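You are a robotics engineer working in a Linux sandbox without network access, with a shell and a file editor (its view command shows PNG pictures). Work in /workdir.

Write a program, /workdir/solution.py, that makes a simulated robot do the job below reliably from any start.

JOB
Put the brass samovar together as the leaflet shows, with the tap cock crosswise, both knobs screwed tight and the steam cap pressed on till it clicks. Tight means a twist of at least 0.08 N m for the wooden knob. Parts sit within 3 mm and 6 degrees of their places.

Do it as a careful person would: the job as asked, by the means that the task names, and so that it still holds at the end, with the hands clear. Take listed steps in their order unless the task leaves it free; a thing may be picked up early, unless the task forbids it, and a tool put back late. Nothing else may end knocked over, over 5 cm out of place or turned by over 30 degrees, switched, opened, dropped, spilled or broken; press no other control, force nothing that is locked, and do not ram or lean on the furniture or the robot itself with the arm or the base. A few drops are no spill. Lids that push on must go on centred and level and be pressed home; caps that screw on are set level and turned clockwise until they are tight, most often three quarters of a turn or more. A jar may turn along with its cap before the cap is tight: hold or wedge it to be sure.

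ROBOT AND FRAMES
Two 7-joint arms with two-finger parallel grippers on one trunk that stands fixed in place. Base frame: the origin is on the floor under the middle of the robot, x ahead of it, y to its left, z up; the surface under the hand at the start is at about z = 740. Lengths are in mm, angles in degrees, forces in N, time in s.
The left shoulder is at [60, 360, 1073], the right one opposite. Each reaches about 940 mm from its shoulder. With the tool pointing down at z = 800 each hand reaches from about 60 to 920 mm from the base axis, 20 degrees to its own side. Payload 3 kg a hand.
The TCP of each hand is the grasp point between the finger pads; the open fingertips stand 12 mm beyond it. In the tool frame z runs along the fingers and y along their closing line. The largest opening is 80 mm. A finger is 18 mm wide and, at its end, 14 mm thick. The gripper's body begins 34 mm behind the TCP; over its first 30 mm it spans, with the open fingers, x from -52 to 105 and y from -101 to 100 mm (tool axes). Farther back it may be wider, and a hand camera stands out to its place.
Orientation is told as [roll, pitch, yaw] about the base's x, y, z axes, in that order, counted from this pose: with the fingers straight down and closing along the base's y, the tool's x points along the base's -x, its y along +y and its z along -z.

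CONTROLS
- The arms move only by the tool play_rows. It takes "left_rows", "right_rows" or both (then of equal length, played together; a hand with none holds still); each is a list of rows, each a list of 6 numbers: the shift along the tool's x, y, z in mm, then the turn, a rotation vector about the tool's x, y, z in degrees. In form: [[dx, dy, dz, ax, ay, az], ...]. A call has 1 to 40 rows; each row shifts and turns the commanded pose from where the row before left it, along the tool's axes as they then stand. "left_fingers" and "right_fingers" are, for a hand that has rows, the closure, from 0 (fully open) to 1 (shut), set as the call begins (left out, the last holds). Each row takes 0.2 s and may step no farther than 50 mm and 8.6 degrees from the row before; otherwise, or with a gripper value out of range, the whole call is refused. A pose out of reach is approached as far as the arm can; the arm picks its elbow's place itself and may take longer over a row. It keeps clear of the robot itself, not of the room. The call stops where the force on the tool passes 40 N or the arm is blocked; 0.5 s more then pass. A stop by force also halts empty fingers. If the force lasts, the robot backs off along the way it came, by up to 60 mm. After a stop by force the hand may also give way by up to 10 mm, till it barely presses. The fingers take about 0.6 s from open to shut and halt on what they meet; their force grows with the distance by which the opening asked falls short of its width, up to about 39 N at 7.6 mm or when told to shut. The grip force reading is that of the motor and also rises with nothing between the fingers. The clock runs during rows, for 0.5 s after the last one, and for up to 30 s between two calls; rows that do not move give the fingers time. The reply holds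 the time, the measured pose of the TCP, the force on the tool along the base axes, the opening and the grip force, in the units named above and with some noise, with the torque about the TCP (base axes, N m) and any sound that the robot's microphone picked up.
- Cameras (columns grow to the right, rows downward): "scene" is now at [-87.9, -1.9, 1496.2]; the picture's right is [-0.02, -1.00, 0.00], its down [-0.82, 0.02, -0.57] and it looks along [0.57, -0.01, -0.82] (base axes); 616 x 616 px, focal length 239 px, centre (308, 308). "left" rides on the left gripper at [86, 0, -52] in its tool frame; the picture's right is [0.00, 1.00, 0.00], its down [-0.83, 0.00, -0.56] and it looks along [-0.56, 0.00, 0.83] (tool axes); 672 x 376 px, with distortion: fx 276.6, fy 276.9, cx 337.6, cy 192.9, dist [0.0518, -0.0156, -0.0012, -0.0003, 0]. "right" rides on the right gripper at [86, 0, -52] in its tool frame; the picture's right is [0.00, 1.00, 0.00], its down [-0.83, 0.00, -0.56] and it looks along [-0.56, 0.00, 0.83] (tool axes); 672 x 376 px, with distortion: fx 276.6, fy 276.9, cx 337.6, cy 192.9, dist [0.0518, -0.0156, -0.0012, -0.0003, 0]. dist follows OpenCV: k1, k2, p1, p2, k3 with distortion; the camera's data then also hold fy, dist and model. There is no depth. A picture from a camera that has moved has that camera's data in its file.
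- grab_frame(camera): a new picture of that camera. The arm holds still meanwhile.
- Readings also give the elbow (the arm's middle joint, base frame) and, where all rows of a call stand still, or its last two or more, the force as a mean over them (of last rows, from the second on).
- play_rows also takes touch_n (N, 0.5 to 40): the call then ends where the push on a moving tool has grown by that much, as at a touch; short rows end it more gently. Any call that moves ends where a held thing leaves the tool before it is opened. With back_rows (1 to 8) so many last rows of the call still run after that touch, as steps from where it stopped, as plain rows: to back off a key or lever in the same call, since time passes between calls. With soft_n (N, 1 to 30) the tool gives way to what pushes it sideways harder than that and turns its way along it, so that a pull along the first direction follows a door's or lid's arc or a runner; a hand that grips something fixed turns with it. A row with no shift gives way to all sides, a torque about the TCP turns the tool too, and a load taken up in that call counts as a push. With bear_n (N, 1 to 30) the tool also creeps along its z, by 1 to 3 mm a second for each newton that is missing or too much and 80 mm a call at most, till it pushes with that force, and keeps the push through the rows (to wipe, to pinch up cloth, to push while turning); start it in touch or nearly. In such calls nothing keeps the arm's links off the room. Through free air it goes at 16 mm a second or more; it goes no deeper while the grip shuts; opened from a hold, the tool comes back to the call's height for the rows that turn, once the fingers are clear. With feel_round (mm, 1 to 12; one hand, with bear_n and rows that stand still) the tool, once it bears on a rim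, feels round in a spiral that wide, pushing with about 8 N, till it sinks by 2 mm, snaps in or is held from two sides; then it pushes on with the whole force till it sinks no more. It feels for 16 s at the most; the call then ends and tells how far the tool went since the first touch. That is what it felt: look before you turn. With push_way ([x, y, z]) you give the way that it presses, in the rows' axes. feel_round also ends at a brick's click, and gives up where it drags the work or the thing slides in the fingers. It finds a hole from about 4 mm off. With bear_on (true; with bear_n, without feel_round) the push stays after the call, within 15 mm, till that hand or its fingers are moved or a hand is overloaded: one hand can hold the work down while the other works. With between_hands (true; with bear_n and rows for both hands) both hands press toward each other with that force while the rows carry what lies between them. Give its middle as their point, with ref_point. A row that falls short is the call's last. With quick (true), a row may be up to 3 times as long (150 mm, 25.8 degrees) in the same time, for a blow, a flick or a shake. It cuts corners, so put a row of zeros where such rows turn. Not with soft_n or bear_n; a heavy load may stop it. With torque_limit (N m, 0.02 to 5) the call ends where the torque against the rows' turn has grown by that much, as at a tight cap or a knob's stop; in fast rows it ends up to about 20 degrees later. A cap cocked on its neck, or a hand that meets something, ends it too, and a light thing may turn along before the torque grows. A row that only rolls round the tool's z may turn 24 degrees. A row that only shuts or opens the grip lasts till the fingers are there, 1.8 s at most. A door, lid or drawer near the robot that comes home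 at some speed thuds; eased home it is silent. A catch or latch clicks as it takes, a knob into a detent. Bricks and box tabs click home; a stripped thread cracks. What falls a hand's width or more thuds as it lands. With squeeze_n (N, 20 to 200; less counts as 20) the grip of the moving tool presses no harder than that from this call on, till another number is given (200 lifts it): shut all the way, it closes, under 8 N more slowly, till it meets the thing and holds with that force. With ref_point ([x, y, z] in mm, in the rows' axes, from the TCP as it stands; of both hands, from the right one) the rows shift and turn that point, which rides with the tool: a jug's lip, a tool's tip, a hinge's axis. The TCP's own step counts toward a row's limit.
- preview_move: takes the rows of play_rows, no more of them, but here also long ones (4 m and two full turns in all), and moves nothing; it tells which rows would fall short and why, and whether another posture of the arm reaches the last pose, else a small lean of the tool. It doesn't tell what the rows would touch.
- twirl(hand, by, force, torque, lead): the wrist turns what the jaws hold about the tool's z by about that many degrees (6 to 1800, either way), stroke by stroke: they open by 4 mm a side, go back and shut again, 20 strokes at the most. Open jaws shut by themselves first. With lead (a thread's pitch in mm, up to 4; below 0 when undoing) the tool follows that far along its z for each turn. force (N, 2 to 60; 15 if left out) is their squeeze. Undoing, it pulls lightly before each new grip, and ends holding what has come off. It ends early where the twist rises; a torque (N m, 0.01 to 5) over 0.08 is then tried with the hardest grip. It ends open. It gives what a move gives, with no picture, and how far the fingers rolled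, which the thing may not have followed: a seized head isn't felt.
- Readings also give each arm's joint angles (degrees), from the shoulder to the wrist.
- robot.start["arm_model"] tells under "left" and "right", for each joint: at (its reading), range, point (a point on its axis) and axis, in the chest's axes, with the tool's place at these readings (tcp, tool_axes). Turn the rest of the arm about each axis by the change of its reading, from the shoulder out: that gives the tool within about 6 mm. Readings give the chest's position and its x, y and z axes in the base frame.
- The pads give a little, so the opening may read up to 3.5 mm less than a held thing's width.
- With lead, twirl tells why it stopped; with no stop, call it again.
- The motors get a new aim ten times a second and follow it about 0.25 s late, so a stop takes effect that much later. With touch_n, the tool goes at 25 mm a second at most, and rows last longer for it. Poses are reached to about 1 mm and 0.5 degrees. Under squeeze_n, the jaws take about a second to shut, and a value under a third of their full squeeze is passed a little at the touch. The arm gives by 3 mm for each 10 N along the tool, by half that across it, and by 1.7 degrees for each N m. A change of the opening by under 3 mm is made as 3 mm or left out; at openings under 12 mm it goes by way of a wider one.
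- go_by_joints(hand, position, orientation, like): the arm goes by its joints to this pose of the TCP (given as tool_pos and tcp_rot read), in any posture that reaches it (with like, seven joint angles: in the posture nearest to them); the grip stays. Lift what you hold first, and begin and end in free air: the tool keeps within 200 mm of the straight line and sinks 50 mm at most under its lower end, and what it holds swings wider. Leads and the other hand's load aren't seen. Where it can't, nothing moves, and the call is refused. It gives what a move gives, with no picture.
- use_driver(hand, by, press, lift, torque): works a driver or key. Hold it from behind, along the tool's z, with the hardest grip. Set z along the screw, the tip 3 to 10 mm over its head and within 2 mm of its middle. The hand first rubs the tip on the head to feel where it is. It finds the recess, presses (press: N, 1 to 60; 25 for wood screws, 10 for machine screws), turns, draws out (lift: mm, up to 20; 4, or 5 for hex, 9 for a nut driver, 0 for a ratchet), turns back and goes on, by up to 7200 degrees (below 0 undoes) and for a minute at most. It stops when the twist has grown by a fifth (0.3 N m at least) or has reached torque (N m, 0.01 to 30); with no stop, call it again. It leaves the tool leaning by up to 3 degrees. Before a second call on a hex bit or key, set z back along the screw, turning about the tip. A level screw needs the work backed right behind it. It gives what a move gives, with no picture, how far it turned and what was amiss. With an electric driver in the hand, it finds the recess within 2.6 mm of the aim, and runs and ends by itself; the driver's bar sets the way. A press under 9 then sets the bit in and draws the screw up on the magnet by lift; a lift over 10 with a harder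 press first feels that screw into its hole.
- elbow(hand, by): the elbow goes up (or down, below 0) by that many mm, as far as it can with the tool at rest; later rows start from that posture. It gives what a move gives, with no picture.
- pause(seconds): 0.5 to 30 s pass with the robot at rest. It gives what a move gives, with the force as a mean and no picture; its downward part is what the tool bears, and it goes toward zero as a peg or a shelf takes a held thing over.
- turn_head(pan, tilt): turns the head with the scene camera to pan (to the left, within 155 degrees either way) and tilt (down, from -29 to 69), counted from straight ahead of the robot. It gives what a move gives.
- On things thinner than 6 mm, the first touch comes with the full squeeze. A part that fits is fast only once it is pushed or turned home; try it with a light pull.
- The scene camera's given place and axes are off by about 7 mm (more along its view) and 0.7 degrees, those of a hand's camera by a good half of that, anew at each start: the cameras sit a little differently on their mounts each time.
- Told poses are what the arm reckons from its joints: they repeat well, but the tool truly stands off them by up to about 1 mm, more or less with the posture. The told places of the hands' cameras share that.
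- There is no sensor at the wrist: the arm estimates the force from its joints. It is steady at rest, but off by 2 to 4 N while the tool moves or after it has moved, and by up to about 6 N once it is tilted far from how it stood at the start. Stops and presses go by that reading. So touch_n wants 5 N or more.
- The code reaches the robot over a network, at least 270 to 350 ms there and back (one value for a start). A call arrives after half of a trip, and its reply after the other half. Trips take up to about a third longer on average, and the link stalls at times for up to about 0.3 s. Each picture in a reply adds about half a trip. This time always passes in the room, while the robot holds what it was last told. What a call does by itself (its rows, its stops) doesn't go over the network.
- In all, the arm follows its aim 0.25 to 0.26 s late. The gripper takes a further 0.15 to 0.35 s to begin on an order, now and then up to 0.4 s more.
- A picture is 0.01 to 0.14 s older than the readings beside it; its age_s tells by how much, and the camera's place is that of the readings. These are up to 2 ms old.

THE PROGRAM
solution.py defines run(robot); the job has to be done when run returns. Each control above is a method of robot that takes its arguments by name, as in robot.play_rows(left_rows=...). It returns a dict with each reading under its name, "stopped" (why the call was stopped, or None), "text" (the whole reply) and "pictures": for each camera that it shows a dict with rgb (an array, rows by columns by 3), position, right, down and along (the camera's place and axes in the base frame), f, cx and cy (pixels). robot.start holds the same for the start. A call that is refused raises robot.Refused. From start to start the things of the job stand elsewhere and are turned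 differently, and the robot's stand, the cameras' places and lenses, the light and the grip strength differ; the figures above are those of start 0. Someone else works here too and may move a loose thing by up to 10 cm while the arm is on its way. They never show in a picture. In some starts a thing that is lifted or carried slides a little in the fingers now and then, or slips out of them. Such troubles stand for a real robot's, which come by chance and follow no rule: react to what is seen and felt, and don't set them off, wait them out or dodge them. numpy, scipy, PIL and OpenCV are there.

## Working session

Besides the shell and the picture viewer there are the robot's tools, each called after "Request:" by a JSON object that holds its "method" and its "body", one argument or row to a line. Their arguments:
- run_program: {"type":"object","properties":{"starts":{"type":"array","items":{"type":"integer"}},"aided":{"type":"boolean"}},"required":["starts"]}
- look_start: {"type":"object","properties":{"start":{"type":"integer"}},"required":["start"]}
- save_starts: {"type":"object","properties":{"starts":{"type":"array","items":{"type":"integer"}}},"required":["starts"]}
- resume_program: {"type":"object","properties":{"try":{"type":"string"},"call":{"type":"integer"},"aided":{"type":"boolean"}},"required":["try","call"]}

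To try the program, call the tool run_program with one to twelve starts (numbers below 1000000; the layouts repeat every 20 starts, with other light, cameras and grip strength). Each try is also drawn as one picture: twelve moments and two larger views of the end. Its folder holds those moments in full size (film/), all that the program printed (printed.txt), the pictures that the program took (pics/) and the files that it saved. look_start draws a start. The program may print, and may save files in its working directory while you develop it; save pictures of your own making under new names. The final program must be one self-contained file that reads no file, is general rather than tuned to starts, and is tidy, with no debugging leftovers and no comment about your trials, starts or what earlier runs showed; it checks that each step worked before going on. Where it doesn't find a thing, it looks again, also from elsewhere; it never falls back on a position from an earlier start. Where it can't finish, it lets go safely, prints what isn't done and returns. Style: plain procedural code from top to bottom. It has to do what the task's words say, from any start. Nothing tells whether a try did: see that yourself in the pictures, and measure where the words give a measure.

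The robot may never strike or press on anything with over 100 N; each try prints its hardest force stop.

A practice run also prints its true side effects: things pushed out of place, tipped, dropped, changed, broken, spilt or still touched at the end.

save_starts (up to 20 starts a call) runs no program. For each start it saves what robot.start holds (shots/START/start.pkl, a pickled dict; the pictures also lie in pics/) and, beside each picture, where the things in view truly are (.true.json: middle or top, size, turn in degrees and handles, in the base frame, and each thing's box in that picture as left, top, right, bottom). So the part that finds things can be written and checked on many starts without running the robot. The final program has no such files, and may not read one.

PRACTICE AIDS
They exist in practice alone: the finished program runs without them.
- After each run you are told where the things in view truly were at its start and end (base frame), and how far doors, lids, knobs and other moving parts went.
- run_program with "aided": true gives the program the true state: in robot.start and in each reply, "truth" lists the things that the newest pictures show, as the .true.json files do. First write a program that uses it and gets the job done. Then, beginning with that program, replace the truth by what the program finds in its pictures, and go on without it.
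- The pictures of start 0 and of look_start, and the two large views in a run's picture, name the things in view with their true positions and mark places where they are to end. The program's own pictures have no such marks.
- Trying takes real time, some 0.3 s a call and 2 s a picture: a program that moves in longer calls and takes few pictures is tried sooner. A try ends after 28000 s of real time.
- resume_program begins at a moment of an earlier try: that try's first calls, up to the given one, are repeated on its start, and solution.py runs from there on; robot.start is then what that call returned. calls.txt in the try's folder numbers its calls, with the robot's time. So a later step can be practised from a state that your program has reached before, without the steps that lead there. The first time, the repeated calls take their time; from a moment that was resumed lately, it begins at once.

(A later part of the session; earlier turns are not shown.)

```bash
cd /workdir && cat src/b_vision.py
```

```text
# ---------------------------------------------------------------- pictures

def ramp(values, low, high):
    return np.clip((values - low) / (high - low), 0, 1)


def finger_pieces(width):
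    inner = width / 2
    pad = block((-11, 11), (inner - 0.5, inner + 15), (-10, 13))
    stalk = np.vstack([block((-11, 11), (inner + 4, inner + 16), [-7]),
                       block((-15, 15), (inner + 14, inner + 32), [-36])])
    return [piece('finger', points * (1, side, 1)) for points in (pad, stalk) for side in (1, -1)]


def make_view(hand, picture, tool, width):
    """A picture with its colour features: signed ones for edges, memberships for areas."""
    smooth = cv2.GaussianBlur(picture['rgb'].astype(np.float32), (0, 0), 0.8) + 6
    red, green, blue = smooth.transpose(2, 0, 1)
    yellow, ruddy = (red - blue) / (red + blue), (red - green) / (red + green)
    bluish = (yellow < -0.09) & (ruddy < -0.04) & (green < blue)
    level = np.median(green[bluish]) if bluish.mean() > 0.02 else np.median(green)
    tint = np.median(yellow[bluish]) if bluish.mean() > 0.02 else -0.2
    light, warmth = green / level, yellow - tint
    grey = ramp(warmth, 0.08, 0.14) * ramp(yellow, 0.2, 0.14) * ramp(ruddy, -0.08, -0.05)
    wood = ramp(yellow, 0.02, 0.12) * ramp(ruddy / np.maximum(yellow, 0.05), 0.3, 0.42)
    red_part = ramp(ruddy, 0.1, 0.2) * ramp(ruddy / np.maximum(yellow, 0.05), 0.7, 0.9)
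    brass = ramp(yellow, 0.1, 0.22) * ramp(ruddy / np.maximum(yellow, 0.05), 0.5, 0.38)
    darkness = -0.5 * np.sqrt(light * (1 + ruddy))
    axes = np.linalg.svd(np.array([picture['right'], picture['down'], picture['along']], float).T)
    camera = shift(*picture['position'])
    camera[:3, :3] = axes[0] @ axes[2]
    return {'hand': hand, 'picture': picture, 'camera': camera, 'tool': tool,
            'fingers': [(part, tool) for part in finger_pieces(width)],
            'edges': {'brass': yellow, 'steel': -yellow, 'iron': darkness + warmth / 2, 'hole': darkness,
                      'wood': 1.5 * ruddy, 'copper': 1.5 * ruddy, 'red': ruddy,
                      'china': 0.25 * np.minimum(red, blue) / level},
            'areas': {'brass': brass, 'wood': wood * (1 - red_part), 'copper': wood, 'red': red_part,
                      'iron': ramp(warmth, 0.06, 0.14) * ramp(yellow, 0.2, 0.12) * ramp(light, 0.95, 0.75),
                      'china': np.maximum(grey * ramp(light, 0.5, 0.8), red_part / 2),
                      'table': ramp(warmth, 0.15, 0.08) * ramp(green / blue, 1.02, 0.96)}}


def camera_of(view):
    return view['camera'] @ MOUNT.get(view['hand'], np.eye(4))


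def project(view, points, camera=None):
    """Pixel places of points; those that are out of the lens's field land far outside."""
    picture = view['picture']
    local = apply(inverse(camera_of(view) if camera is None else camera), points)
    depth = np.maximum(local[..., 2], 1.0)
    x, y = local[..., 0] / depth, local[..., 1] / depth
    k1, k2, p1, p2, k3 = picture['dist']
    square = np.minimum(x * x + y * y, 2.6)
    gain = 1 + square * (k1 + square * (k2 + square * k3))
    cross = np.clip(2 * x * y, -3, 3)
    u = x * gain + p1 * cross + p2 * (square + 2 * np.minimum(x * x, 3))
    v = y * gain + p2 * cross + p1 * (square + 2 * np.minimum(y * y, 3))
    pixels = np.stack([picture['f'] * u + picture['cx'], picture['fy'] * v + picture['cy']], -1)
    return np.clip(pixels, -4000, 4000)


def sample(image, pixels):
    """Values of an image at pixel places, 0 outside it."""
    return map_coordinates(image, [pixels[..., 1], pixels[..., 0]], order=1)


def pieces_of(poses):
    return [(shape, pose) for part, pose in poses.items() for shape in SHAPES[kind(part)]]


def cover(view, pieces, margin=0):
    """The pixels that the pieces cover."""
    mask = np.zeros(view['picture']['rgb'].shape[:2], np.uint8)
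    for shape, pose in pieces:
        pixels = project(view, apply(pose, shape['points'])).round().astype(np.int32)
        if np.abs(pixels).max() < 4000:
            cv2.fillConvexPoly(mask, cv2.convexHull(pixels), 1)
    return cv2.dilate(mask, np.ones((2 * margin + 1,) * 2, np.uint8)).astype(np.float32)


def hidden(points, eye, shape, pose):
    """Which points a convex piece hides from the eye."""
    local = apply(inverse(pose), np.vstack([points, eye]))
    heights = local @ shape['faces'][:, :3].T + shape['faces'][:, 3] + 0.8
    start, end = heights[:-1], heights[-1]
    crossing = start / (start - end + 1e-9)
    enter = np.where(start > 0, np.where(end < 0, crossing, 2), 0).max(1)
    return enter < np.where((start <= 0) & (end > 0), crossing, 1).min(1)


def contour(view, shape, pose, spacing):
    """Points along a piece's outline in the part's frame, their pixels and outward normals."""
    pixels = project(view, apply(pose, shape['points']))
    ring = cv2.convexHull(pixels.astype(np.float32), returnPoints=False)[:, 0]
    ring = np.append(ring, ring[0])
    sides = np.diff(pixels[ring], axis=0)
    way = np.append(0, np.cumsum(length(sides)))
    stops = np.linspace(0, way[-1], int(np.clip(way[-1] / spacing, 12, 90)), endpoint=False)
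    points = np.stack([np.interp(stops, way, column) for column in shape['points'][ring].T], -1)
    sides = sides[np.clip(np.searchsorted(way, stops, 'right') - 1, 0, len(sides) - 1)]
    normals = np.c_[sides[:, 1], -sides[:, 0]] / np.maximum(length(sides), 1e-6)[:, None]
    return points, project(view, apply(pose, points)), normals


def in_picture(view, pixels, margin):
    height, width = view['picture']['rgb'].shape[:2]
    return ((pixels > margin) & (pixels < (width - 1 - margin, height - 1 - margin))).all(-1)


# ---------------------------------------------------------------- fitting shapes to edges

def outline(view, part, poses, label=None):
    """The stretches of a part's outline that can be seen, piece by piece."""
    eye = camera_of(view)[:3, 3]
    near = {name: pose for name, pose in poses.items() if length(pose[:2, 3] - poses[part][:2, 3]) < 300}
    others = pieces_of(near) + view['fingers']
    spots = [project(view, apply(pose, shape['points'])) for shape, pose in others]
    fingers = cover(view, view['fingers'], 2)
    stretches = []
    for shape in SHAPES[kind(part)]:
        if label and not shape['label'].startswith(label):
            continue
        points, pixels, normals = contour(view, shape, poses[part], 2.5)
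        seen = in_picture(view, pixels, 5)
        if not seen.any():
            continue
        world = apply(poses[part], points)
        low, high = pixels.min(0) - 3, pixels.max(0) + 3
        alike = []
        for (other, pose), spot in zip(others, spots):
            if (other is shape and pose is poses[part]) or (spot.min(0) > high).any() or (spot.max(0) < low).any():
                continue
            if other['colour'] == shape['colour']:
                alike.append((other, pose))
            if not (shape['colour'] == 'hole' and pose is poses[part]):
                seen &= ~hidden(world, eye, other, pose)
        behind = np.maximum(cover(view, alike), fingers if part in dict(HELD.values()) else 0)
        seen &= sample(behind, pixels + 2.5 * normals) < 0.3
        if seen.any():
            stretches.append((shape['colour'], points[seen], pixels[seen], normals[seen]))
    return stretches


def find_edges(view, stretches, reach):
    """The steepest fall of each piece's colour across its outline: points, edge pixels, normals."""
    steps = np.arange(-reach - 1.5, reach + 1.51, 0.5)
    found = [np.zeros((0, 7))]
    for colour, points, pixels, normals in stretches:
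        profile = sample(view['edges'][colour], pixels[:, None] + steps[:, None] * normals[:, None])
        fall, places = profile[:, :-4] - profile[:, 4:], steps[2:-2]
        best = (fall * (1 - 0.3 * (places / reach) ** 2))[:, 1:-1].argmax(1) + 1
        before, peak, after = (fall[np.arange(len(best)), best + k] for k in (-1, 0, 1))
        offsets = places[best] + 0.25 * (before - after) / np.minimum(before - 2 * peak + after, -1e-6)
        good = (peak > 0.045) & (np.abs(offsets - places[best]) < 0.5) & in_picture(view, pixels, reach + 2)
        found.append(np.c_[points, pixels + offsets[:, None] * normals, normals][good])
    found = np.vstack(found)
    return found[:, :3], found[:, 3:5], found[:, 5:]


def refine(poses, freedom, views, reaches=(6, 4, 2.5, 2), label=None, tune=(), pivot=None):
    """Fit poses to the edges in the views, and with tune also those hands' camera mounts.

    freedom gives each fitted part's likely error along and about the base axes (0: fixed).
    Returns the poses and, for each fitted part, the share of its outline that lies on edges.
    """
    poses, first = dict(poses), dict(poses)
    spread = np.array(list(freedom.values()) + [(3, 3, 8, 0.5, 0.5, 0.5)] * len(tune), float)
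    slots = {name: index for index, name in enumerate([*freedom, *tune])}
    mounts = {hand: MOUNT.get(hand, np.eye(4)) for hand in HANDS}

    def unpack(values):
        changes = np.zeros(spread.shape)
        changes[spread > 0] = values[1:] * spread[spread > 0]
        return ({part: nudge(first[part], changes[slots[part]], pivot) for part in freedom},
                {hand: mounts[hand] @ nudge(np.eye(4), changes[slots[hand]]) for hand in tune})

    def misfits(values):
        trial, tuned = unpack(values)
        return [((project(view, apply(trial[part], points),
                          view['camera'] @ tuned.get(view['hand'], mounts[view['hand']])) - pixels)
                 * normals).sum(1) + 0.15 * values[0] for part, view, points, pixels, normals in marks]

    values = np.zeros(1 + np.count_nonzero(spread))
    for reach in reaches:
        marks, counts = [], dict.fromkeys(freedom, 0)
        for part in freedom:
            for view in views:
                stretches = outline(view, part, poses, label)
                counts[part] += sum(len(stretch[1]) for stretch in stretches)
                marks.append((part, view, *find_edges(view, stretches, reach)))
        scale = max(0.4, reach / 5)
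        for _ in range(3):
            errors = np.concatenate(misfits(values))
            slopes = np.array([np.concatenate(misfits(values + step)) - errors
                               for step in np.eye(len(values)) * 0.01]).T / 0.01
            weights = 0.5 / (scale ** 2 + errors ** 2)
            values = values - np.linalg.solve(slopes.T * weights @ slopes + np.eye(len(values)),
                                              slopes.T * weights @ errors + values)
        trial, tuned = unpack(values)
        poses.update(trial)
        MOUNT.update(tuned)
    shares = dict.fromkeys(freedom, 0.0)
    for mark, errors in zip(marks, misfits(values)):
        shares[mark[0]] += np.count_nonzero(np.abs(errors) < 1.2) / (counts[mark[0]] + 8)
    return poses, shares


def contrast(part, poses, views, label):
    """How well the colours fall off across the outline of a part's labelled pieces."""
    falls = [sample(view['edges'][colour], pixels - 1.5 * normals)
             - sample(view['edges'][colour], pixels + 1.5 * normals)
             for view in views for colour, _, pixels, normals in outline(view, part, poses, label)]
    return np.clip(np.concatenate(falls + [np.zeros(8)]), -0.25, 0.25).mean()


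# ---------------------------------------------------------------- finding parts by colour

def free_pixels(view, poses):
    return 1 - cover(view, pieces_of(poses) + view['fingers'], 3)


def match(part, trials, shifts, views, frees, depth):
    """The best of the trial poses and shifts, by the part's colour inside its outline and none outside."""
    best = (0.0, trials[0])
    shapes = [shape for shape in SHAPES[kind(part)] if shape['colour'] not in ('hole', 'steel')]
    for pose in trials:
        total, weight = np.zeros(len(shifts)), np.full(len(shifts), 6.0)
        for view, free in zip(views, frees):
            own = cover(view, [(shape, pose) for shape in shapes])
            for shape in shapes:
                points, pixels, normals = contour(view, shape, pose, 2 * depth)
                keep = sample(own, pixels + 2 * normals) < 0.5
                inward = min(depth, np.ptp(pixels, axis=0).min() / 3)
                pixels = project(view, apply(pose, points[keep])[None] + shifts[:, None])
                inside, outside = pixels - inward * normals[keep], pixels + depth * normals[keep]
                valid = sample(free, inside) * sample(free, outside)
                fits = sample(view['areas'][shape['colour']], inside) * sample(view['areas']['table'], outside)
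                total += (valid * fits).sum(1)
                weight += valid.sum(1)
        index = (total / weight).argmax()
        if total[index] / weight[index] > best[0]:
            best = (total[index] / weight[index], shift(*shifts[index]) @ pose)
    return best


def grid(radius, count):
    return block(np.linspace(-radius, radius, count), np.linspace(-radius, radius, count), [0])


GROUND = np.stack(np.meshgrid(np.arange(240, 1140, 4.0), np.arange(-760, 800, 4.0), [0.0],
                              indexing='ij'), -1)[:, :, 0]


def ground_map(views, frees, colour, height):
    """For each spot of the table, how much the views show a colour at that height, and how many see it."""
    total, weight = 0, 0
    for view, free in zip(views, frees):
        pixels = project(view, GROUND + (0, 0, TABLE + height))
        valid = sample(free, pixels)
        total, weight = total + valid * sample(view['areas'][colour], pixels), weight + valid
    return total / (weight + 0.2), weight


def table_top(views):
    """The spots of the ground grid that lie on the table."""
    share, weight = ground_map(views, [free_pixels(view, {}) for view in views], 'table', 0)
    plain = cv2.morphologyEx((share * weight > 0.6).astype(np.uint8), cv2.MORPH_OPEN, np.ones((7, 7), np.uint8))
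    _, labels, stats, _ = cv2.connectedComponentsWithStats(plain)
    if len(stats) < 2:
        raise Trouble('the table is not to be seen')
    spots = np.argwhere(labels == 1 + stats[1:, cv2.CC_STAT_AREA].argmax())[:, ::-1]
    return cv2.fillConvexPoly(np.zeros_like(plain), cv2.convexHull(spots.astype(np.int32)), 1) > 0


def search(part, views, known, region):
    """Look for a part within a region of the table, apart from the known ones: its score and pose."""
    colour, height, radius, yaws = BULK[kind(part)]
    frees = [free_pixels(view, known) for view in views]
    share = ground_map(views, frees, colour, height)[0]
    heat = (cv2.GaussianBlur(share, (0, 0), radius / 7) - cv2.GaussianBlur(share, (0, 0), radius / 3 + 2)) * region
    best = (0.0, None)
    for _ in range(6):
        x, y, _ = GROUND[np.unravel_index(heat.argmax(), heat.shape)]
        if heat.max() < 0.08:
            break
        heat[length(GROUND - (x, y, 0)) < 1.3 * radius + 10] = 0
        centre = np.array([x, y, TABLE + height])
        order = sorted((length(camera_of(view)[:3, 3] - centre), index) for index, view in enumerate(views)
                       if in_picture(view, project(view, centre), 10))
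        chosen = [index for _, index in order[:3]]
        some = [views[index] for index in chosen], [frees[index] for index in chosen]
        span = 7 + radius / 3
        rough = [resting(part, x, y, yaw) for yaw in yaws[::1 if radius < 15 else 4]]
        score, pose = match(part, rough, grid(span, 9), *some, 2 + span / 6)
        if score > best[0] / 2 and score > 0.15:
            x, y = (pose @ inverse(resting(part, 0, 0, 0)))[:2, 3]
            fine = [resting(part, x, y, yaw) for yaw in yaws]
            best = max(best, match(part, fine, grid(span / 4, 5), *some, 2.2), key=lambda found: found[0])
    return best
```

```bash
cd /workdir && cat src/c_motion.py
```

```text
# ---------------------------------------------------------------- the arms' shape and reach

HAND_BODY = np.vstack([
    block((-14, 14), np.linspace(-101, 101, 15), [-34]),
    block((-30, 30), np.linspace(-101, 101, 11), [-95]),
    block((-52, -32), (-17, 0, 17), (-38, -80)),
    block([91], (-23, 0, 23), [-46]), block([73], (-23, 0, 23), [-59]),
    block([112], (-23, 0, 23), [-75]), block([50], (-15, 15), [-78])])
STILL = [0.0] * 6


def shoulder(hand):
    return np.array([60.0, 360.0 * SIDE[hand], 1073.0])


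def posture(hand, tool):
    """With the elbow up: wrist, elbow, whether the wrist can bend that way, and its roll."""
    axis = tool[:3, 2]
    knuckle = tool[:3, 3] - 207 * axis
    ahead = np.cross(axis, np.cross(knuckle - shoulder(hand), (0, 0, -1)))
    offset = ahead = ahead / length(ahead)
    for _ in range(3):
        wrist = knuckle - 88 * offset
        span = wrist - shoulder(hand)
        flat = np.array([span[0], span[1], 0]) / length(span[:2])
        slope = np.arctan2(span[2], length(span[:2]))
        cosine = (392.7 ** 2 + span @ span - 326.6 ** 2) / (2 * 392.7 * length(span))
        slope -= np.arccos(np.clip(cosine, -1, 1))
        elbow = wrist - 392.7 * (flat * np.cos(slope) + (0, 0, np.sin(slope)))
        forearm = flat * np.cos(slope - 0.21) + (0, 0, np.sin(slope - 0.21))
        across = forearm - axis * (forearm @ axis)
        offset = across / length(across) if length(across - ahead * (across @ ahead)) > 0.07 else ahead
    bend = np.degrees(np.arctan2(forearm @ offset, forearm @ axis))
    roll = SIDE[hand] * np.degrees(np.arctan2(-offset @ tool[:3, 1], -offset @ tool[:3, 0]))
    return wrist, elbow, -18 < bend < 165 and offset @ ahead > 0.3, wrap(roll + 45) - 45


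def stretch(hand, tool):
    return length(posture(hand, tool)[0] - shoulder(hand))


def in_reach(hand, tool):
    wrist, _, bends, roll = posture(hand, tool)
    return 235 < length(wrist - shoulder(hand)) < 706 and bends and -192 < roll < 104


def balls_at(points, radius):
    """Balls as rows of x, y, z and radius."""
    points = np.reshape(points, (-1, 3))
    return np.c_[points, np.full(len(points), radius)]


def finger_balls(tool, width):
    near = block((-9, 0, 9), (width / 2, width / 2 + 14), (12, -9))
    near = np.vstack([near, block((-10, 10), [width / 2 + 26], [-26])])
    return balls_at(apply(tool, np.vstack([near, near * (1, -1, 1)])), 1)


def arm_balls(hand, tool):
    """Balls that cover hand, wrist and forearm, with a margin."""
    wrist, elbow, _, _ = posture(hand, tool)
    return np.vstack([balls_at(apply(tool, HAND_BODY), 4),
                      balls_at(apply(tool, block([0], [0], (-125, -165, -207))), 58),
                      balls_at(wrist + np.linspace(0, 1, 9)[:, None] * (elbow - wrist), 72)])


def gap(balls, cylinders):
    """The least distance, up to 60 mm, between balls and upright cylinders (x, y, radius, top)."""
    low, high = (balls[:, :3] - balls[:, 3:]).min(0) - 60, (balls[:, :3] + balls[:, 3:]).max(0) + 60
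    near = ((cylinders[:, :2] + cylinders[:, 2:3] > low[:2]) & (cylinders[:, :2] - cylinders[:, 2:3] < high[:2]))
    cylinders = cylinders[near.all(1) & (cylinders[:, 3] > low[2])]
    aside = np.hypot(balls[:, :1] - cylinders[:, 0], balls[:, 1:2] - cylinders[:, 1]) - cylinders[:, 2]
    above = balls[:, 2:3] - cylinders[:, 3]
    apart = np.where((aside > 0) & (above > 0), np.hypot(aside, above), np.maximum(aside, above))
    return (apart - balls[:, 3:]).min(initial=60)


# ---------------------------------------------------------------- moving

def call(control, **arguments):
    reply = getattr(LINK['robot'], control)(**arguments)
    if 'left_tool_pos' in reply:
        LINK['readings'] = reply
        LINK['heard'] += str(reply.get('heard', ''))
    return reply


def reading(hand, name):
    return LINK['readings'][hand + '_' + name]


def tool_of(hand):
    pose = shift(*reading(hand, 'tool_pos'))
    pose[:3, :3] = Rotation.from_euler('xyz', reading(hand, 'tcp_rot'), degrees=True).as_matrix()
    return pose @ DOWN


def play(hand, rows, width=None, **options):
    """Play rows, however many; gives the last reply."""
    if width is not None:
        options[hand + '_fingers'] = float(np.clip(1 - width / 80, 0, 1))
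    for first in range(0, len(rows), 40):
        reply = call('play_rows', **{hand + '_rows': rows[first:first + 40]}, **options)
        if reply['stopped']:
            break
    return reply


def rows_along(poses, step):
    """Rows that lead through the poses. They are given in tenths; each makes up for the last one's rounding."""
    rows, here = [], poses[0]
    for start, end in zip(poses, poses[1:]):
        way, spin = (end - start)[:3, 3], rotation_of(inverse(start) @ end)
        count = int(max(length(way) / step, length(spin) / 8.3)) + 1
        for share in np.arange(1, count + 1) / count:
            change = inverse(here) @ shift(*way * share) @ start @ turn(*spin * share)
            rows.append([round(float(value), 1) for value in (*change[:3, 3], *rotation_of(change))])
            here = here @ shift(*rows[-1][:3]) @ turn(*rows[-1][3:])
    return rows


def miss(hand, goal):
    """How far the tool is from a goal, a degree counting as 2 mm."""
    error = inverse(tool_of(hand)) @ goal
    return max(length(error[:3, 3]), 2 * length(rotation_of(error)))


def origin(hand):
    """Where the next rows start from. The joints' play is averaged out; a load's sag is not."""
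    if hand not in AIM or miss(hand, AIM[hand]) > 1.5:
        return tool_of(hand)
    error = inverse(AIM[hand]) @ tool_of(hand)
    return AIM[hand] @ nudge(np.eye(4), 0.4 * np.r_[error[:3, 3], rotation_of(error)])


def follow(hand, poses, step, **options):
    """Go through the poses; gives why the move was stopped, or None."""
    stopped = play(hand, rows_along([origin(hand), *poses], step) + [STILL], **options)['stopped']
    AIM[hand] = tool_of(hand) if stopped else poses[-1]
    return stopped


def slide(hand, goal, step=30.0, **options):
    return follow(hand, [goal], step, **options)


def settle(hand, goal):
    """Take out what is left of the way to a pose in free air."""
    for limit in (0.5, 0.7, 0.9):
        if miss(hand, goal) > limit and slide(hand, goal, 10):
            raise Trouble(f'the {hand} hand was stopped near its goal')
    if miss(hand, goal) > 2.5:
        raise Trouble(f'the {hand} hand does not get to its goal')


def polar(hand, tool, roll):
    """A tool pose as bearing and distance from the shoulder, height, lean and unwound yaw."""
    away = tool[:3, 3] - shoulder(hand)
    hinge = np.cross((0, 0, -1), tool[:3, 2])
    lean = hinge * np.degrees(np.arccos(np.clip(-tool[2, 2], -1, 1))) / max(length(hinge), 1e-9)
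    yaw = bearing(-(turn(*-lean) @ tool)[:3, 0])
    wound = bearing(away) + SIDE[hand] * roll
    return np.array([bearing(away), length(away[:2]), tool[2, 3], *lean[:2], wound + wrap(yaw - wound)])


def from_polar(hand, values):
    """The tool pose for polar values, drawn in or out to where the arm reaches."""
    angle, distance, height, lean_x, lean_y, yaw = values
    outward = np.array([np.cos(np.radians(angle)), np.sin(np.radians(angle)), 0])
    tool = turn(lean_x, lean_y) @ turn(z=yaw) @ DOWN
    tool[:3, 3] = shoulder(hand) * (1, 1, 0) + distance * outward + (0, 0, height)
    for _ in range(2):
        reach = stretch(hand, tool)
        tool[:3, 3] += outward * (np.clip(reach, 230, 708) - reach)
    return tool


def route(hand, goal, height, step):
    """Poses that rise to a height, swing round the shoulder and come down on the goal."""
    start = polar(hand, tool_of(hand), reading(hand, 'joint angles')[6])
    end = polar(hand, goal, posture(hand, goal)[3])
    corners = [start, start.copy(), end.copy(), end]
    corners[1][2] = corners[2][2] = height
    poses = []
    for here, there in zip(corners, corners[1:]):
        change = there - here
        way = length([np.radians(change[0]) * max(here[1], there[1]), change[1], change[2]])
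        count = int(np.ceil(max((way - 1) / (0.95 * step), length(change[3:]) / 8, 0)))
        poses += [from_polar(hand, here + change * k / count) for k in range(1, count + 1)]
    return poses[:-1] + [goal]
```

```bash
cd /workdir && cat src/d_plan.py
```

```text
# ---------------------------------------------------------------- what is in the way

def standing(*without):
    """The poses of the parts that are in no hand."""
    return {part: pose for part, pose in POSE.items() if part not in without and part not in dict(HELD.values())}


def update(part, pose):
    """Note a part's pose; what is fitted on it goes along."""
    for other in FITTED:
        if SEATS[other][0] == part:
            update(other, pose @ inverse(POSE[part]) @ POSE[other])
    POSE[part] = pose


def points_of(part):
    return np.vstack([shape['points'] for shape in SHAPES[kind(part)]])


def middle_of(part, pose):
    return apply(pose, (0, 0, points_of(part)[:, 2].max() / 2))


def size_of(part, pose):
    """How far a part reaches out sideways from its middle."""
    return length((apply(pose, points_of(part)) - middle_of(part, pose))[:, :2]).max()


def cylinders_of(part, pose):
    rows = []
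    for shape in SHAPES[kind(part)]:
        points = apply(pose, shape['points'])
        (x, y), radius = cv2.minEnclosingCircle(points[:, :2].astype(np.float32))
        rows.append((x, y, radius, points[:, 2].max()))
    return np.array(rows)


def obstacles(*without):
    return np.vstack([ROOM['clutter']] + [cylinders_of(*item) for item in standing(*without).items()])


def map_clutter(views):
    """Cylinders for what else stands on the table. The wide thing is the leaflet, which leans back."""
    share, weight = ground_map(views, [free_pixels(view, POSE) for view in views], 'table', 0)
    covered = ((share * weight < 0.5) & (weight > 0.5) & ROOM['top']).astype(np.uint8)
    covered = cv2.morphologyEx(covered, cv2.MORPH_OPEN, np.ones((9, 9), np.uint8))
    _, labels, stats, _ = cv2.connectedComponentsWithStats(covered)
    leaning = np.minimum(5.7 * np.cumsum(covered, axis=0), 275)
    tops = TABLE + np.where(stats[labels, cv2.CC_STAT_WIDTH] > 60, leaning, 180)
    cylinders = np.dstack([GROUND[..., :2], np.full(tops.shape, 11), tops])
    return cylinders[::4, ::4][covered[::4, ::4] > 0]


def inland(points):
    """How far points are from the table's edge."""
    cells = (np.reshape(points, (-1, 3))[:, :2] - GROUND[0, 0, :2]) / 4
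    return 4 * sample(ROOM['inland'], cells[:, ::-1])


def clearance(hand, tool, cylinders):
    """The room round an arm and what it holds."""
    balls = [arm_balls(hand, tool), finger_balls(tool, reading(hand, 'opening') if hand in HELD else 80)]
    if hand in HELD:
        part, hold = HELD[hand]
        balls.append(balls_at(apply(tool @ hold, points_of(part)[::3]), 12))
    balls = np.vstack(balls)
    return min(gap(balls, cylinders), (balls[:, 2] - balls[:, 3]).min() - TABLE)


def travel(hand, goal, width=None):
    """Go to a pose through free air, no higher than it takes to clear everything."""
    cylinders, step = obstacles(), 30 if hand in HELD else 45
    for height in np.arange(max(tool_of(hand)[2, 3], goal[2, 3]), 1250, 20):
        poses = route(hand, goal, height, step)
        if all(clearance(hand, pose, cylinders) > 14 for pose in poses if pose[2, 3] > height - 2):
            break
    else:
        raise Trouble(f'there is no clear way for the {hand} hand')
    stopped = follow(hand, poses, step + 3, width=width)
    if stopped:
        raise Trouble(f'the {hand} hand was stopped on its way ({stopped})')
    sag = posture(hand, goal)[1][2] - reading(hand, 'elbow')[2]
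    if sag > 30:
        call('elbow', hand=hand, by=float(sag))
    if miss(hand, goal) > 4:
        settle(hand, goal)


def park(hand):
    goal = tool_at((430, 520 * SIDE[hand], 1080))
    if miss(hand, goal) > 20:
        travel(hand, goal, None if hand in HELD else 80)


# ---------------------------------------------------------------- choosing grips and places

def lies(part, pose):
    return kind(part) in LYING and lean_of(pose) > 45


def grips(part, pose, final):
    """Ways to take a part, for fitting it (final) or just moving it: cost, tool pose on it, width."""
    name = kind(part)
    tilts = (0, -10, 10, -20, 20)
    if lies(part, pose):
        frame = inverse(LYING[name])
        end, thin, middle, thick, long = {'knob': (-17, 13, -1.7, 20, 34), 'cap': (-13, 15, 1.6, 15, 23)}[name]
        if final:
            return [(0, frame @ tool_at((end, 0, 13.3)), thin)]
        return [(abs(tilt) / 2 + 12 * bool(yaw % 180),
                 frame @ tool_at((middle, 0, 13.3 + abs(tilt) / 8), yaw, tilt), long if yaw % 180 else thick)
                for yaw in range(0, 360, 90) for tilt in tilts]
    height, width = GRIPS[name]
    yaws = {'cock': (0, 180), 'teapot': (-40, -20, 0, 20, 40, 140, 160, 180, 200, 220)}.get(name, range(0, 360, 15))
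    if name == 'cock' and final:
        tilts = [-25]
    # The heavy tap is least likely to tip the boiler in the fingers if they close along it.
    return [(abs(tilt) / 2 + (name == 'boiler') * abs(yaw % 180 - 90) / 12,
             tool_at((0, 0, height), yaw, tilt), width) for yaw in yaws for tilt in tilts]


def opening_for(width):
    return min(80, width + 13)


def strain(hand, tool, width, cylinders, finger_cylinders):
    """What a tool pose costs in lack of room and reach; inf if the arm cannot take it."""
    if not (in_reach(hand, tool) and in_reach(hand, raised(tool, 55))):
        return np.inf
    room = min(gap(arm_balls(hand, tool), cylinders), gap(finger_balls(tool, width), finger_cylinders))
    reach, roll = stretch(hand, tool), posture(hand, tool)[3]
    if room < 2.5:
        return np.inf
    return max(0, 22 - room) + max(0, abs(roll) - 70) / 12 + max(0, reach - 650, 280 - reach) / 5


def plan(part, options, goals, hands=HANDS, support=None):
    """The cheapest way to take a part to one of the goals: hand, grip, width and goal, or None.

    Each goal comes with a cost of its own; a goal of None stands for the other hand.
    """
    cylinders, beside = obstacles(part), obstacles(part, support)
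    best, choice = np.inf, None
    for hand in hands:
        costs = [cost + strain(hand, POSE[part] @ grip, opening_for(width), cylinders, beside)
                 for cost, grip, width in options]
        for index in np.argsort(costs):
            _, grip, width = options[index]
            for extra, goal in goals:
                total = costs[index] + extra
                if total < best - 0.5 and goal is not None:
                    total += strain(hand, goal @ grip, opening_for(width), cylinders, beside)
                    total += length(rotation_of(inverse(POSE[part]) @ goal)) / 60
                if total < best - 0.5:
                    best, choice = total, (hand, grip, width, goal)
    return choice


def spins(part, seat):
    """The poses, each with a cost, in which a part may go on its seat."""
    if part == 'boiler':
        return [(abs(yaw), shift(*seat[:3, 3]) @ turn(z=bearing(ROOM['site'][:3, 0]) + yaw)) for yaw in (0, -12, 12)]
    yaws = {'lid': [0], 'teapot': [0], 'cock': (0, 180)}.get(part, range(0, 360, 15))
    return [(0, seat @ turn(z=yaw)) for yaw in yaws]


def spare_places(part, hand, rest):
    """Free places for a part on the table where a hand works with ease, each with a cost."""
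    spots = GROUND[::5, ::5].reshape(-1, 3)
    cylinders = np.vstack([obstacles(part), cylinders_of('boiler', ROOM['site']) + (0, 0, 75, 0)])
    size = size_of(part, rest)
    free = (length(spots[:, None, :2] - cylinders[:, :2]) - cylinders[:, 2]).min(1) - size
    away = spots - shoulder(hand)
    costs = (np.maximum(0, 100 - free) + np.maximum(0, np.abs(length(away[:, :2]) - 500) - 90)
             + length((spots - POSE[part][:3, 3])[:, :2]) / 15) / 3
    costs[(free < 20) | (inland(spots) < size + 55) | (np.abs(spots[:, 1]) > 470)] = np.inf
    places, around, options = [], obstacles(part), grips(part, rest, True)
    for _ in range(5):
        index = costs.argmin()
        for yaw in range(0, 360, 30):
            place = shift(*spots[index, :2], TABLE) @ turn(z=yaw) @ rest
            later = min(strain(hand, place @ grip, opening_for(width), around, around)
                        for _, grip, width in options) if len(options) < 3 else 0
            places.append((costs[index] + 2 * later, place))
        costs[length(spots - spots[index]) < 70] = np.inf
    return places


def site_cost(site, slack):
    """What speaks against building the samovar on a site, and the parts that are too near it."""
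    spot = site[:3, 3]
    fixed = obstacles(*SEATS, 'foot')
    tower = cylinders_of('boiler', raised(site, 54))
    if (max(length((spot - shoulder(hand))[:2]) for hand in HANDS) > 690 + slack or inland(spot) < 90 - slack
            or gap(balls_at(spot, 90 - slack), np.vstack([fixed, cylinders_of('boiler', POSE['boiler'])])) < 0
            or gap(balls_at(spot + (0, 0, 170), 150 - slack), fixed) < 0):
        return np.inf, []
    at_tap = site @ tool_at((122.5, 0, 132), 180, -25)
    cost = sum(min(250, strain(hand, at_tap, 50, fixed, fixed) / 3) for hand in HANDS)
    crowding = []
    for part, pose in standing('foot', 'boiler', 'block', *FITTED).items():
        ball = balls_at(middle_of(part, pose), 100 if lies(part, pose) else max(80, size_of(part, pose) + 15))
        room = gap(ball, tower) + 35 * (part == 'grate')
        cost += 100 if room < 0 else max(0, 40 - room) / 3
        crowding += [part] * bool(room < 0)
    return cost, crowding


def choose_site():
    """The best site that both arms reach, and the parts to be moved away from it."""
    here = POSE['foot'][:3, 3]
    spots = [here, *block(np.arange(440, 661, 20), np.arange(-120, 121, 20), [TABLE])]
    best = (np.inf, None, [])
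    for spot in spots:
        for tap in (180, 150, 210, 120, 240):
            site = shift(*spot[:2], TABLE) @ turn(z=tap)
            cost, crowding = site_cost(site, 12 if spot is here else 0)
            if cost == np.inf:
                break
            cost += abs(tap - 180) / 10 + (0 if spot is here else 70 + abs(spot[0] - 560) / 20 + abs(spot[1]) / 15)
            best = min(best, (cost, site, crowding), key=lambda option: option[0])
    if best[1] is None:
        raise Trouble('there is no room to build the samovar')
    return best[1:]


def meeting(giver, part, grip):
    """The part's pose for a handover: low over the table, where both arms have room."""
    cylinders, taker = obstacles(part), OTHER[giver]
    slope = tool_at((0, 0, 0), -90 * SIDE[giver], -45) @ inverse(grip)
    take = tool_at((0, 0, GRIPS[kind(part)][0]), 180)
    best = (np.inf, None)
    for spot in block(np.arange(380, 661, 40), np.arange(-240, 241, 40), np.arange(830, 1100, 40)):
        pose = shift(*spot) @ slope
        cost = (spot[2] - 830) / 8 + max(0, 120 - inland(spot)[0]) + abs(spot[1]) / 50
        cost += max(0, 130 - length((spot - ROOM['site'][:3, 3])[:2]))
        for hand, tool in ((giver, pose @ grip), (taker, pose @ take), (taker, pose @ take @ shift(z=-90))):
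            if cost < best[0]:
                cost += 2 * strain(hand, tool, 40, cylinders + (0, 0, 15, 15), cylinders + (0, 0, 15, 15))
        best = min(best, (cost, pose), key=lambda option: option[0])
    if best[1] is None:
        raise Trouble('there is no room for a handover')
    return best[1], take
```

```bash
cd /workdir && cat src/e_look.py
```

```text
# ---------------------------------------------------------------- looking

LEVEL = (4, 4, 2, 0, 0, 0)
TURNING = (4, 4, 2, 0, 0, 5)
ANY_WAY = (3, 3, 3, 3, 3, 5)
ROUND = ('lid', 'foot', 'crown', 'teapot lid', 'grate')
LARGEST_FIRST = ('boiler', 'lid', 'foot', 'teapot', 'block', 'crown', 'grate', 'teapot lid', 'cock',
                 'knob 1', 'knob 2', 'cap')


def snap(hand, load_hides=True):
    """A view from a hand's camera; what the hand holds counts as hiding things, unless it is the subject."""
    picture = call('grab_frame', camera=hand)['pictures'][hand]
    view = make_view(hand, picture, tool_of(hand), reading(hand, 'opening'))
    if hand in HELD and load_hides:
        part, hold = HELD[hand]
        view['fingers'] += pieces_of({part: view['tool'] @ hold})
    return view


def look(hand, point, rolls=(90, -90)):
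    """Views of a point from close above. Opposite views cancel what is left of the mount's error."""
    park(OTHER[hand])
    away, cylinders = point - shoulder(hand), obstacles()
    for height in np.arange(point[2] + 70, 1250, 15):
        tools = {roll: from_polar(hand, (bearing(away), length(away[:2]), height, 0, 0,
                                         bearing(away) + SIDE[hand] * roll)) for roll in range(-90, 91, 30)}
        if min(clearance(hand, tool, cylinders) for tool in tools.values()) > 22:
            break
    views = []
    for roll in rolls if reading(hand, 'joint angles')[6] > 0 else rolls[::-1]:
        travel(hand, tools[roll], None if hand in HELD else 80)
        views.append(snap(hand))
    return views


def top_of(part):
    return np.append(middle_of(part, POSE[part])[:2], cylinders_of(part, POSE[part])[:, 3].max())


def about_middle(part, pose, yaw):
    return nudge(pose, np.array([0, 0, 0, 0, 0, yaw]), middle_of(part, pose))


def turn_lid(pose, known, views):
    """The lid's pose, turned so that its studs and then its vent lie where the views show them."""
    def best(poses, label):
        return max(poses, key=lambda trial: contrast('lid', {**known, 'lid': trial}, views, label))

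    pose = best([pose @ turn(z=yaw) for yaw in np.arange(0, 180, 2)], 'stud')
    pose = refine({**known, 'lid': pose}, {'lid': (0, 0, 0, 0, 0, 2)}, views, (3, 2), 'stud')[0]['lid']
    return best([pose @ turn(z=yaw) for yaw in (0, 178, 179, 180, 181, 182, -2, -1, 1, 2)], 'vent')


def fit_on_table(part, pose, known, views):
    """The exact pose of a part on the table, whichever way round it is, and the share of its outline seen."""
    oriented = part in ('boiler', 'teapot') or lies(part, pose)
    freedom = {part: TURNING if oriented or part in ('cock', 'block') else LEVEL}
    fits = [refine({**known, part: about_middle(part, pose, yaw)}, freedom, views, (9, 6, 4, 2.5, 2))
            for yaw in ((0, 180) if oriented else [0])]
    poses, shares = max(fits, key=lambda fit: fit[1][part])
    return poses[part], shares[part]


def grounded(part, pose):
    """The pose of a part that rests on the table, with the pictures' error in height taken out."""
    return raised(pose, TABLE + (LYING[kind(part)][2, 3] if lies(part, pose) else 0) - pose[2, 3])


def survey(turn_by):
    """Views of the whole table from both hands."""
    views = []
    height = max(1075, obstacles()[:, 3].max(initial=0) + 45)
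    for hand in HANDS:
        park(OTHER[hand])
        for x, y, tilt in ((430, 130, 10), (630, 130, 5), (630, 420, 5), (430, 420, 10)):
            travel(hand, tool_at((x, y * SIDE[hand], height), -turn_by * SIDE[hand], tilt), 80)
            views.append(snap(hand))
    park('right')
    return views


def find_parts(views):
    """Find all loose parts anew."""
    loose = [part for part in LARGEST_FIRST if part not in FITTED and not (part == 'foot' and 'boiler' in FITTED)]
    known = standing(*loose, *([] if 'boiler' in FITTED else ['grate']))
    for part in loose:
        score, pose = search(part, views, known, ROOM['top'])
        if score > (0.12 if part == 'boiler' else 0.3):
            near = sorted(views, key=lambda view: length(view['camera'][:3, 3] - pose[:3, 3]))[:6]
            known[part] = grounded(part, fit_on_table(part, pose, known, near)[0])
            update(part, known[part])
        else:
            POSE.pop(part, None)


def calibrate(views, parts):
    """Correct the cameras' mounts by the round parts on the table."""
    known = standing()
    freedom = {part: (10, 10, 0, 0, 0, 0) for part in parts if part in known}
    if not freedom:
        raise Trouble('none of the round parts is to be seen')
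    POSE.update(refine(known, freedom, views, (12, 8, 5, 3, 2), tune=HANDS)[0])


def take_stock(first):
    """Survey the table, from other angles too while a part is missing."""
    views = []
    for turn_by in (0, 45, -45):
        views += survey(turn_by)
        if first and not turn_by:
            ROOM['top'] = table_top(views)
            ROOM['inland'] = distance_transform_edt(np.pad(ROOM['top'], 1))[1:-1, 1:-1]
            for part in ('boiler', 'lid', 'foot'):
                pose = search(part, views, standing(), ROOM['top'])[1]
                POSE.update({} if pose is None else {part: pose})
            calibrate(views, ROUND)
        find_parts(views)
        if all(part in POSE for part in ('foot', *SEATS)):
            break
    ROOM['clutter'] = map_clutter(views)
    if first:
        for hand in HANDS:
            part = min((part for part in ROUND if part in POSE),
                       key=lambda part: length((POSE[part][:3, 3] - shoulder(hand))[:2] - (480, 0)))
            views += look(hand, top_of(part), (90, 0, -90))
        calibrate(views, ROUND)


def locate(hand, part):
    """Measure a loose part from close by, following it if it has been moved a little."""
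    for _ in range(3):
        expected, known = middle_of(part, POSE[part]), standing(part)
        views = look(hand, top_of(part))
        region = length((GROUND - expected)[..., :2]) < 140
        guesses = [POSE[part], search(part, views, known, region & ROOM['top'])[1]]
        pose, share = max((fit_on_table(part, guess, known, views) for guess in guesses if guess is not None),
                          key=lambda fit: fit[1])
        if share < 0.35:
            break
        update(part, grounded(part, turn_lid(pose, known, views) if part == 'lid' else pose))
        if length((middle_of(part, pose) - expected)[:2]) < 20:
            return
    raise Trouble(f'the {part} is not where it was')


def find_seat(hand, part):
    """Measure the place where a part is to go."""
    support, offset, entry, label = SEATS[part]
    nominal = POSE[support] @ shift(*offset)
    views = look(hand, nominal[:3, 3] + (0, 0, entry))
    known = standing(*(['grate'] if support != 'foot' else []))
    freedom = TURNING if support in ('boiler', 'lid', 'teapot') else LEVEL
    known, shares = refine(known, {support: freedom}, views, (10, 6, 4, 2.5, 2))
    if shares[support] < 0.2:
        raise Trouble(f'the {support} is not where it was')
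    update(support, raised(known[support], POSE[support][2, 3] - known[support][2, 3]))
    if label:
        known = refine(known, {support: (1.5, 1.5, 1, 0, 0, 0)}, views, (4, 2.5, 2), label)[0]
    seat = (POSE['boiler'] if part == 'teapot' else POSE[support]).copy()
    seat[:3, 3] = *apply(known[support], offset)[:2], nominal[2, 3]
    return seat


def inspect(hand, part):
    """Measure a part on the samovar: gives how far it is off its place, in mm and degrees."""
    support, offset = SEATS[part][:2]
    views = look(hand, top_of(part))
    base = TURNING if support in ('boiler', 'lid', 'teapot') else LEVEL
    poses, shares = refine(standing(), {part: ANY_WAY, support: base}, views, (6, 4, 2.5, 2))
    error = inverse(poses[support] @ shift(*offset)) @ poses[part]
    return error, shares
```

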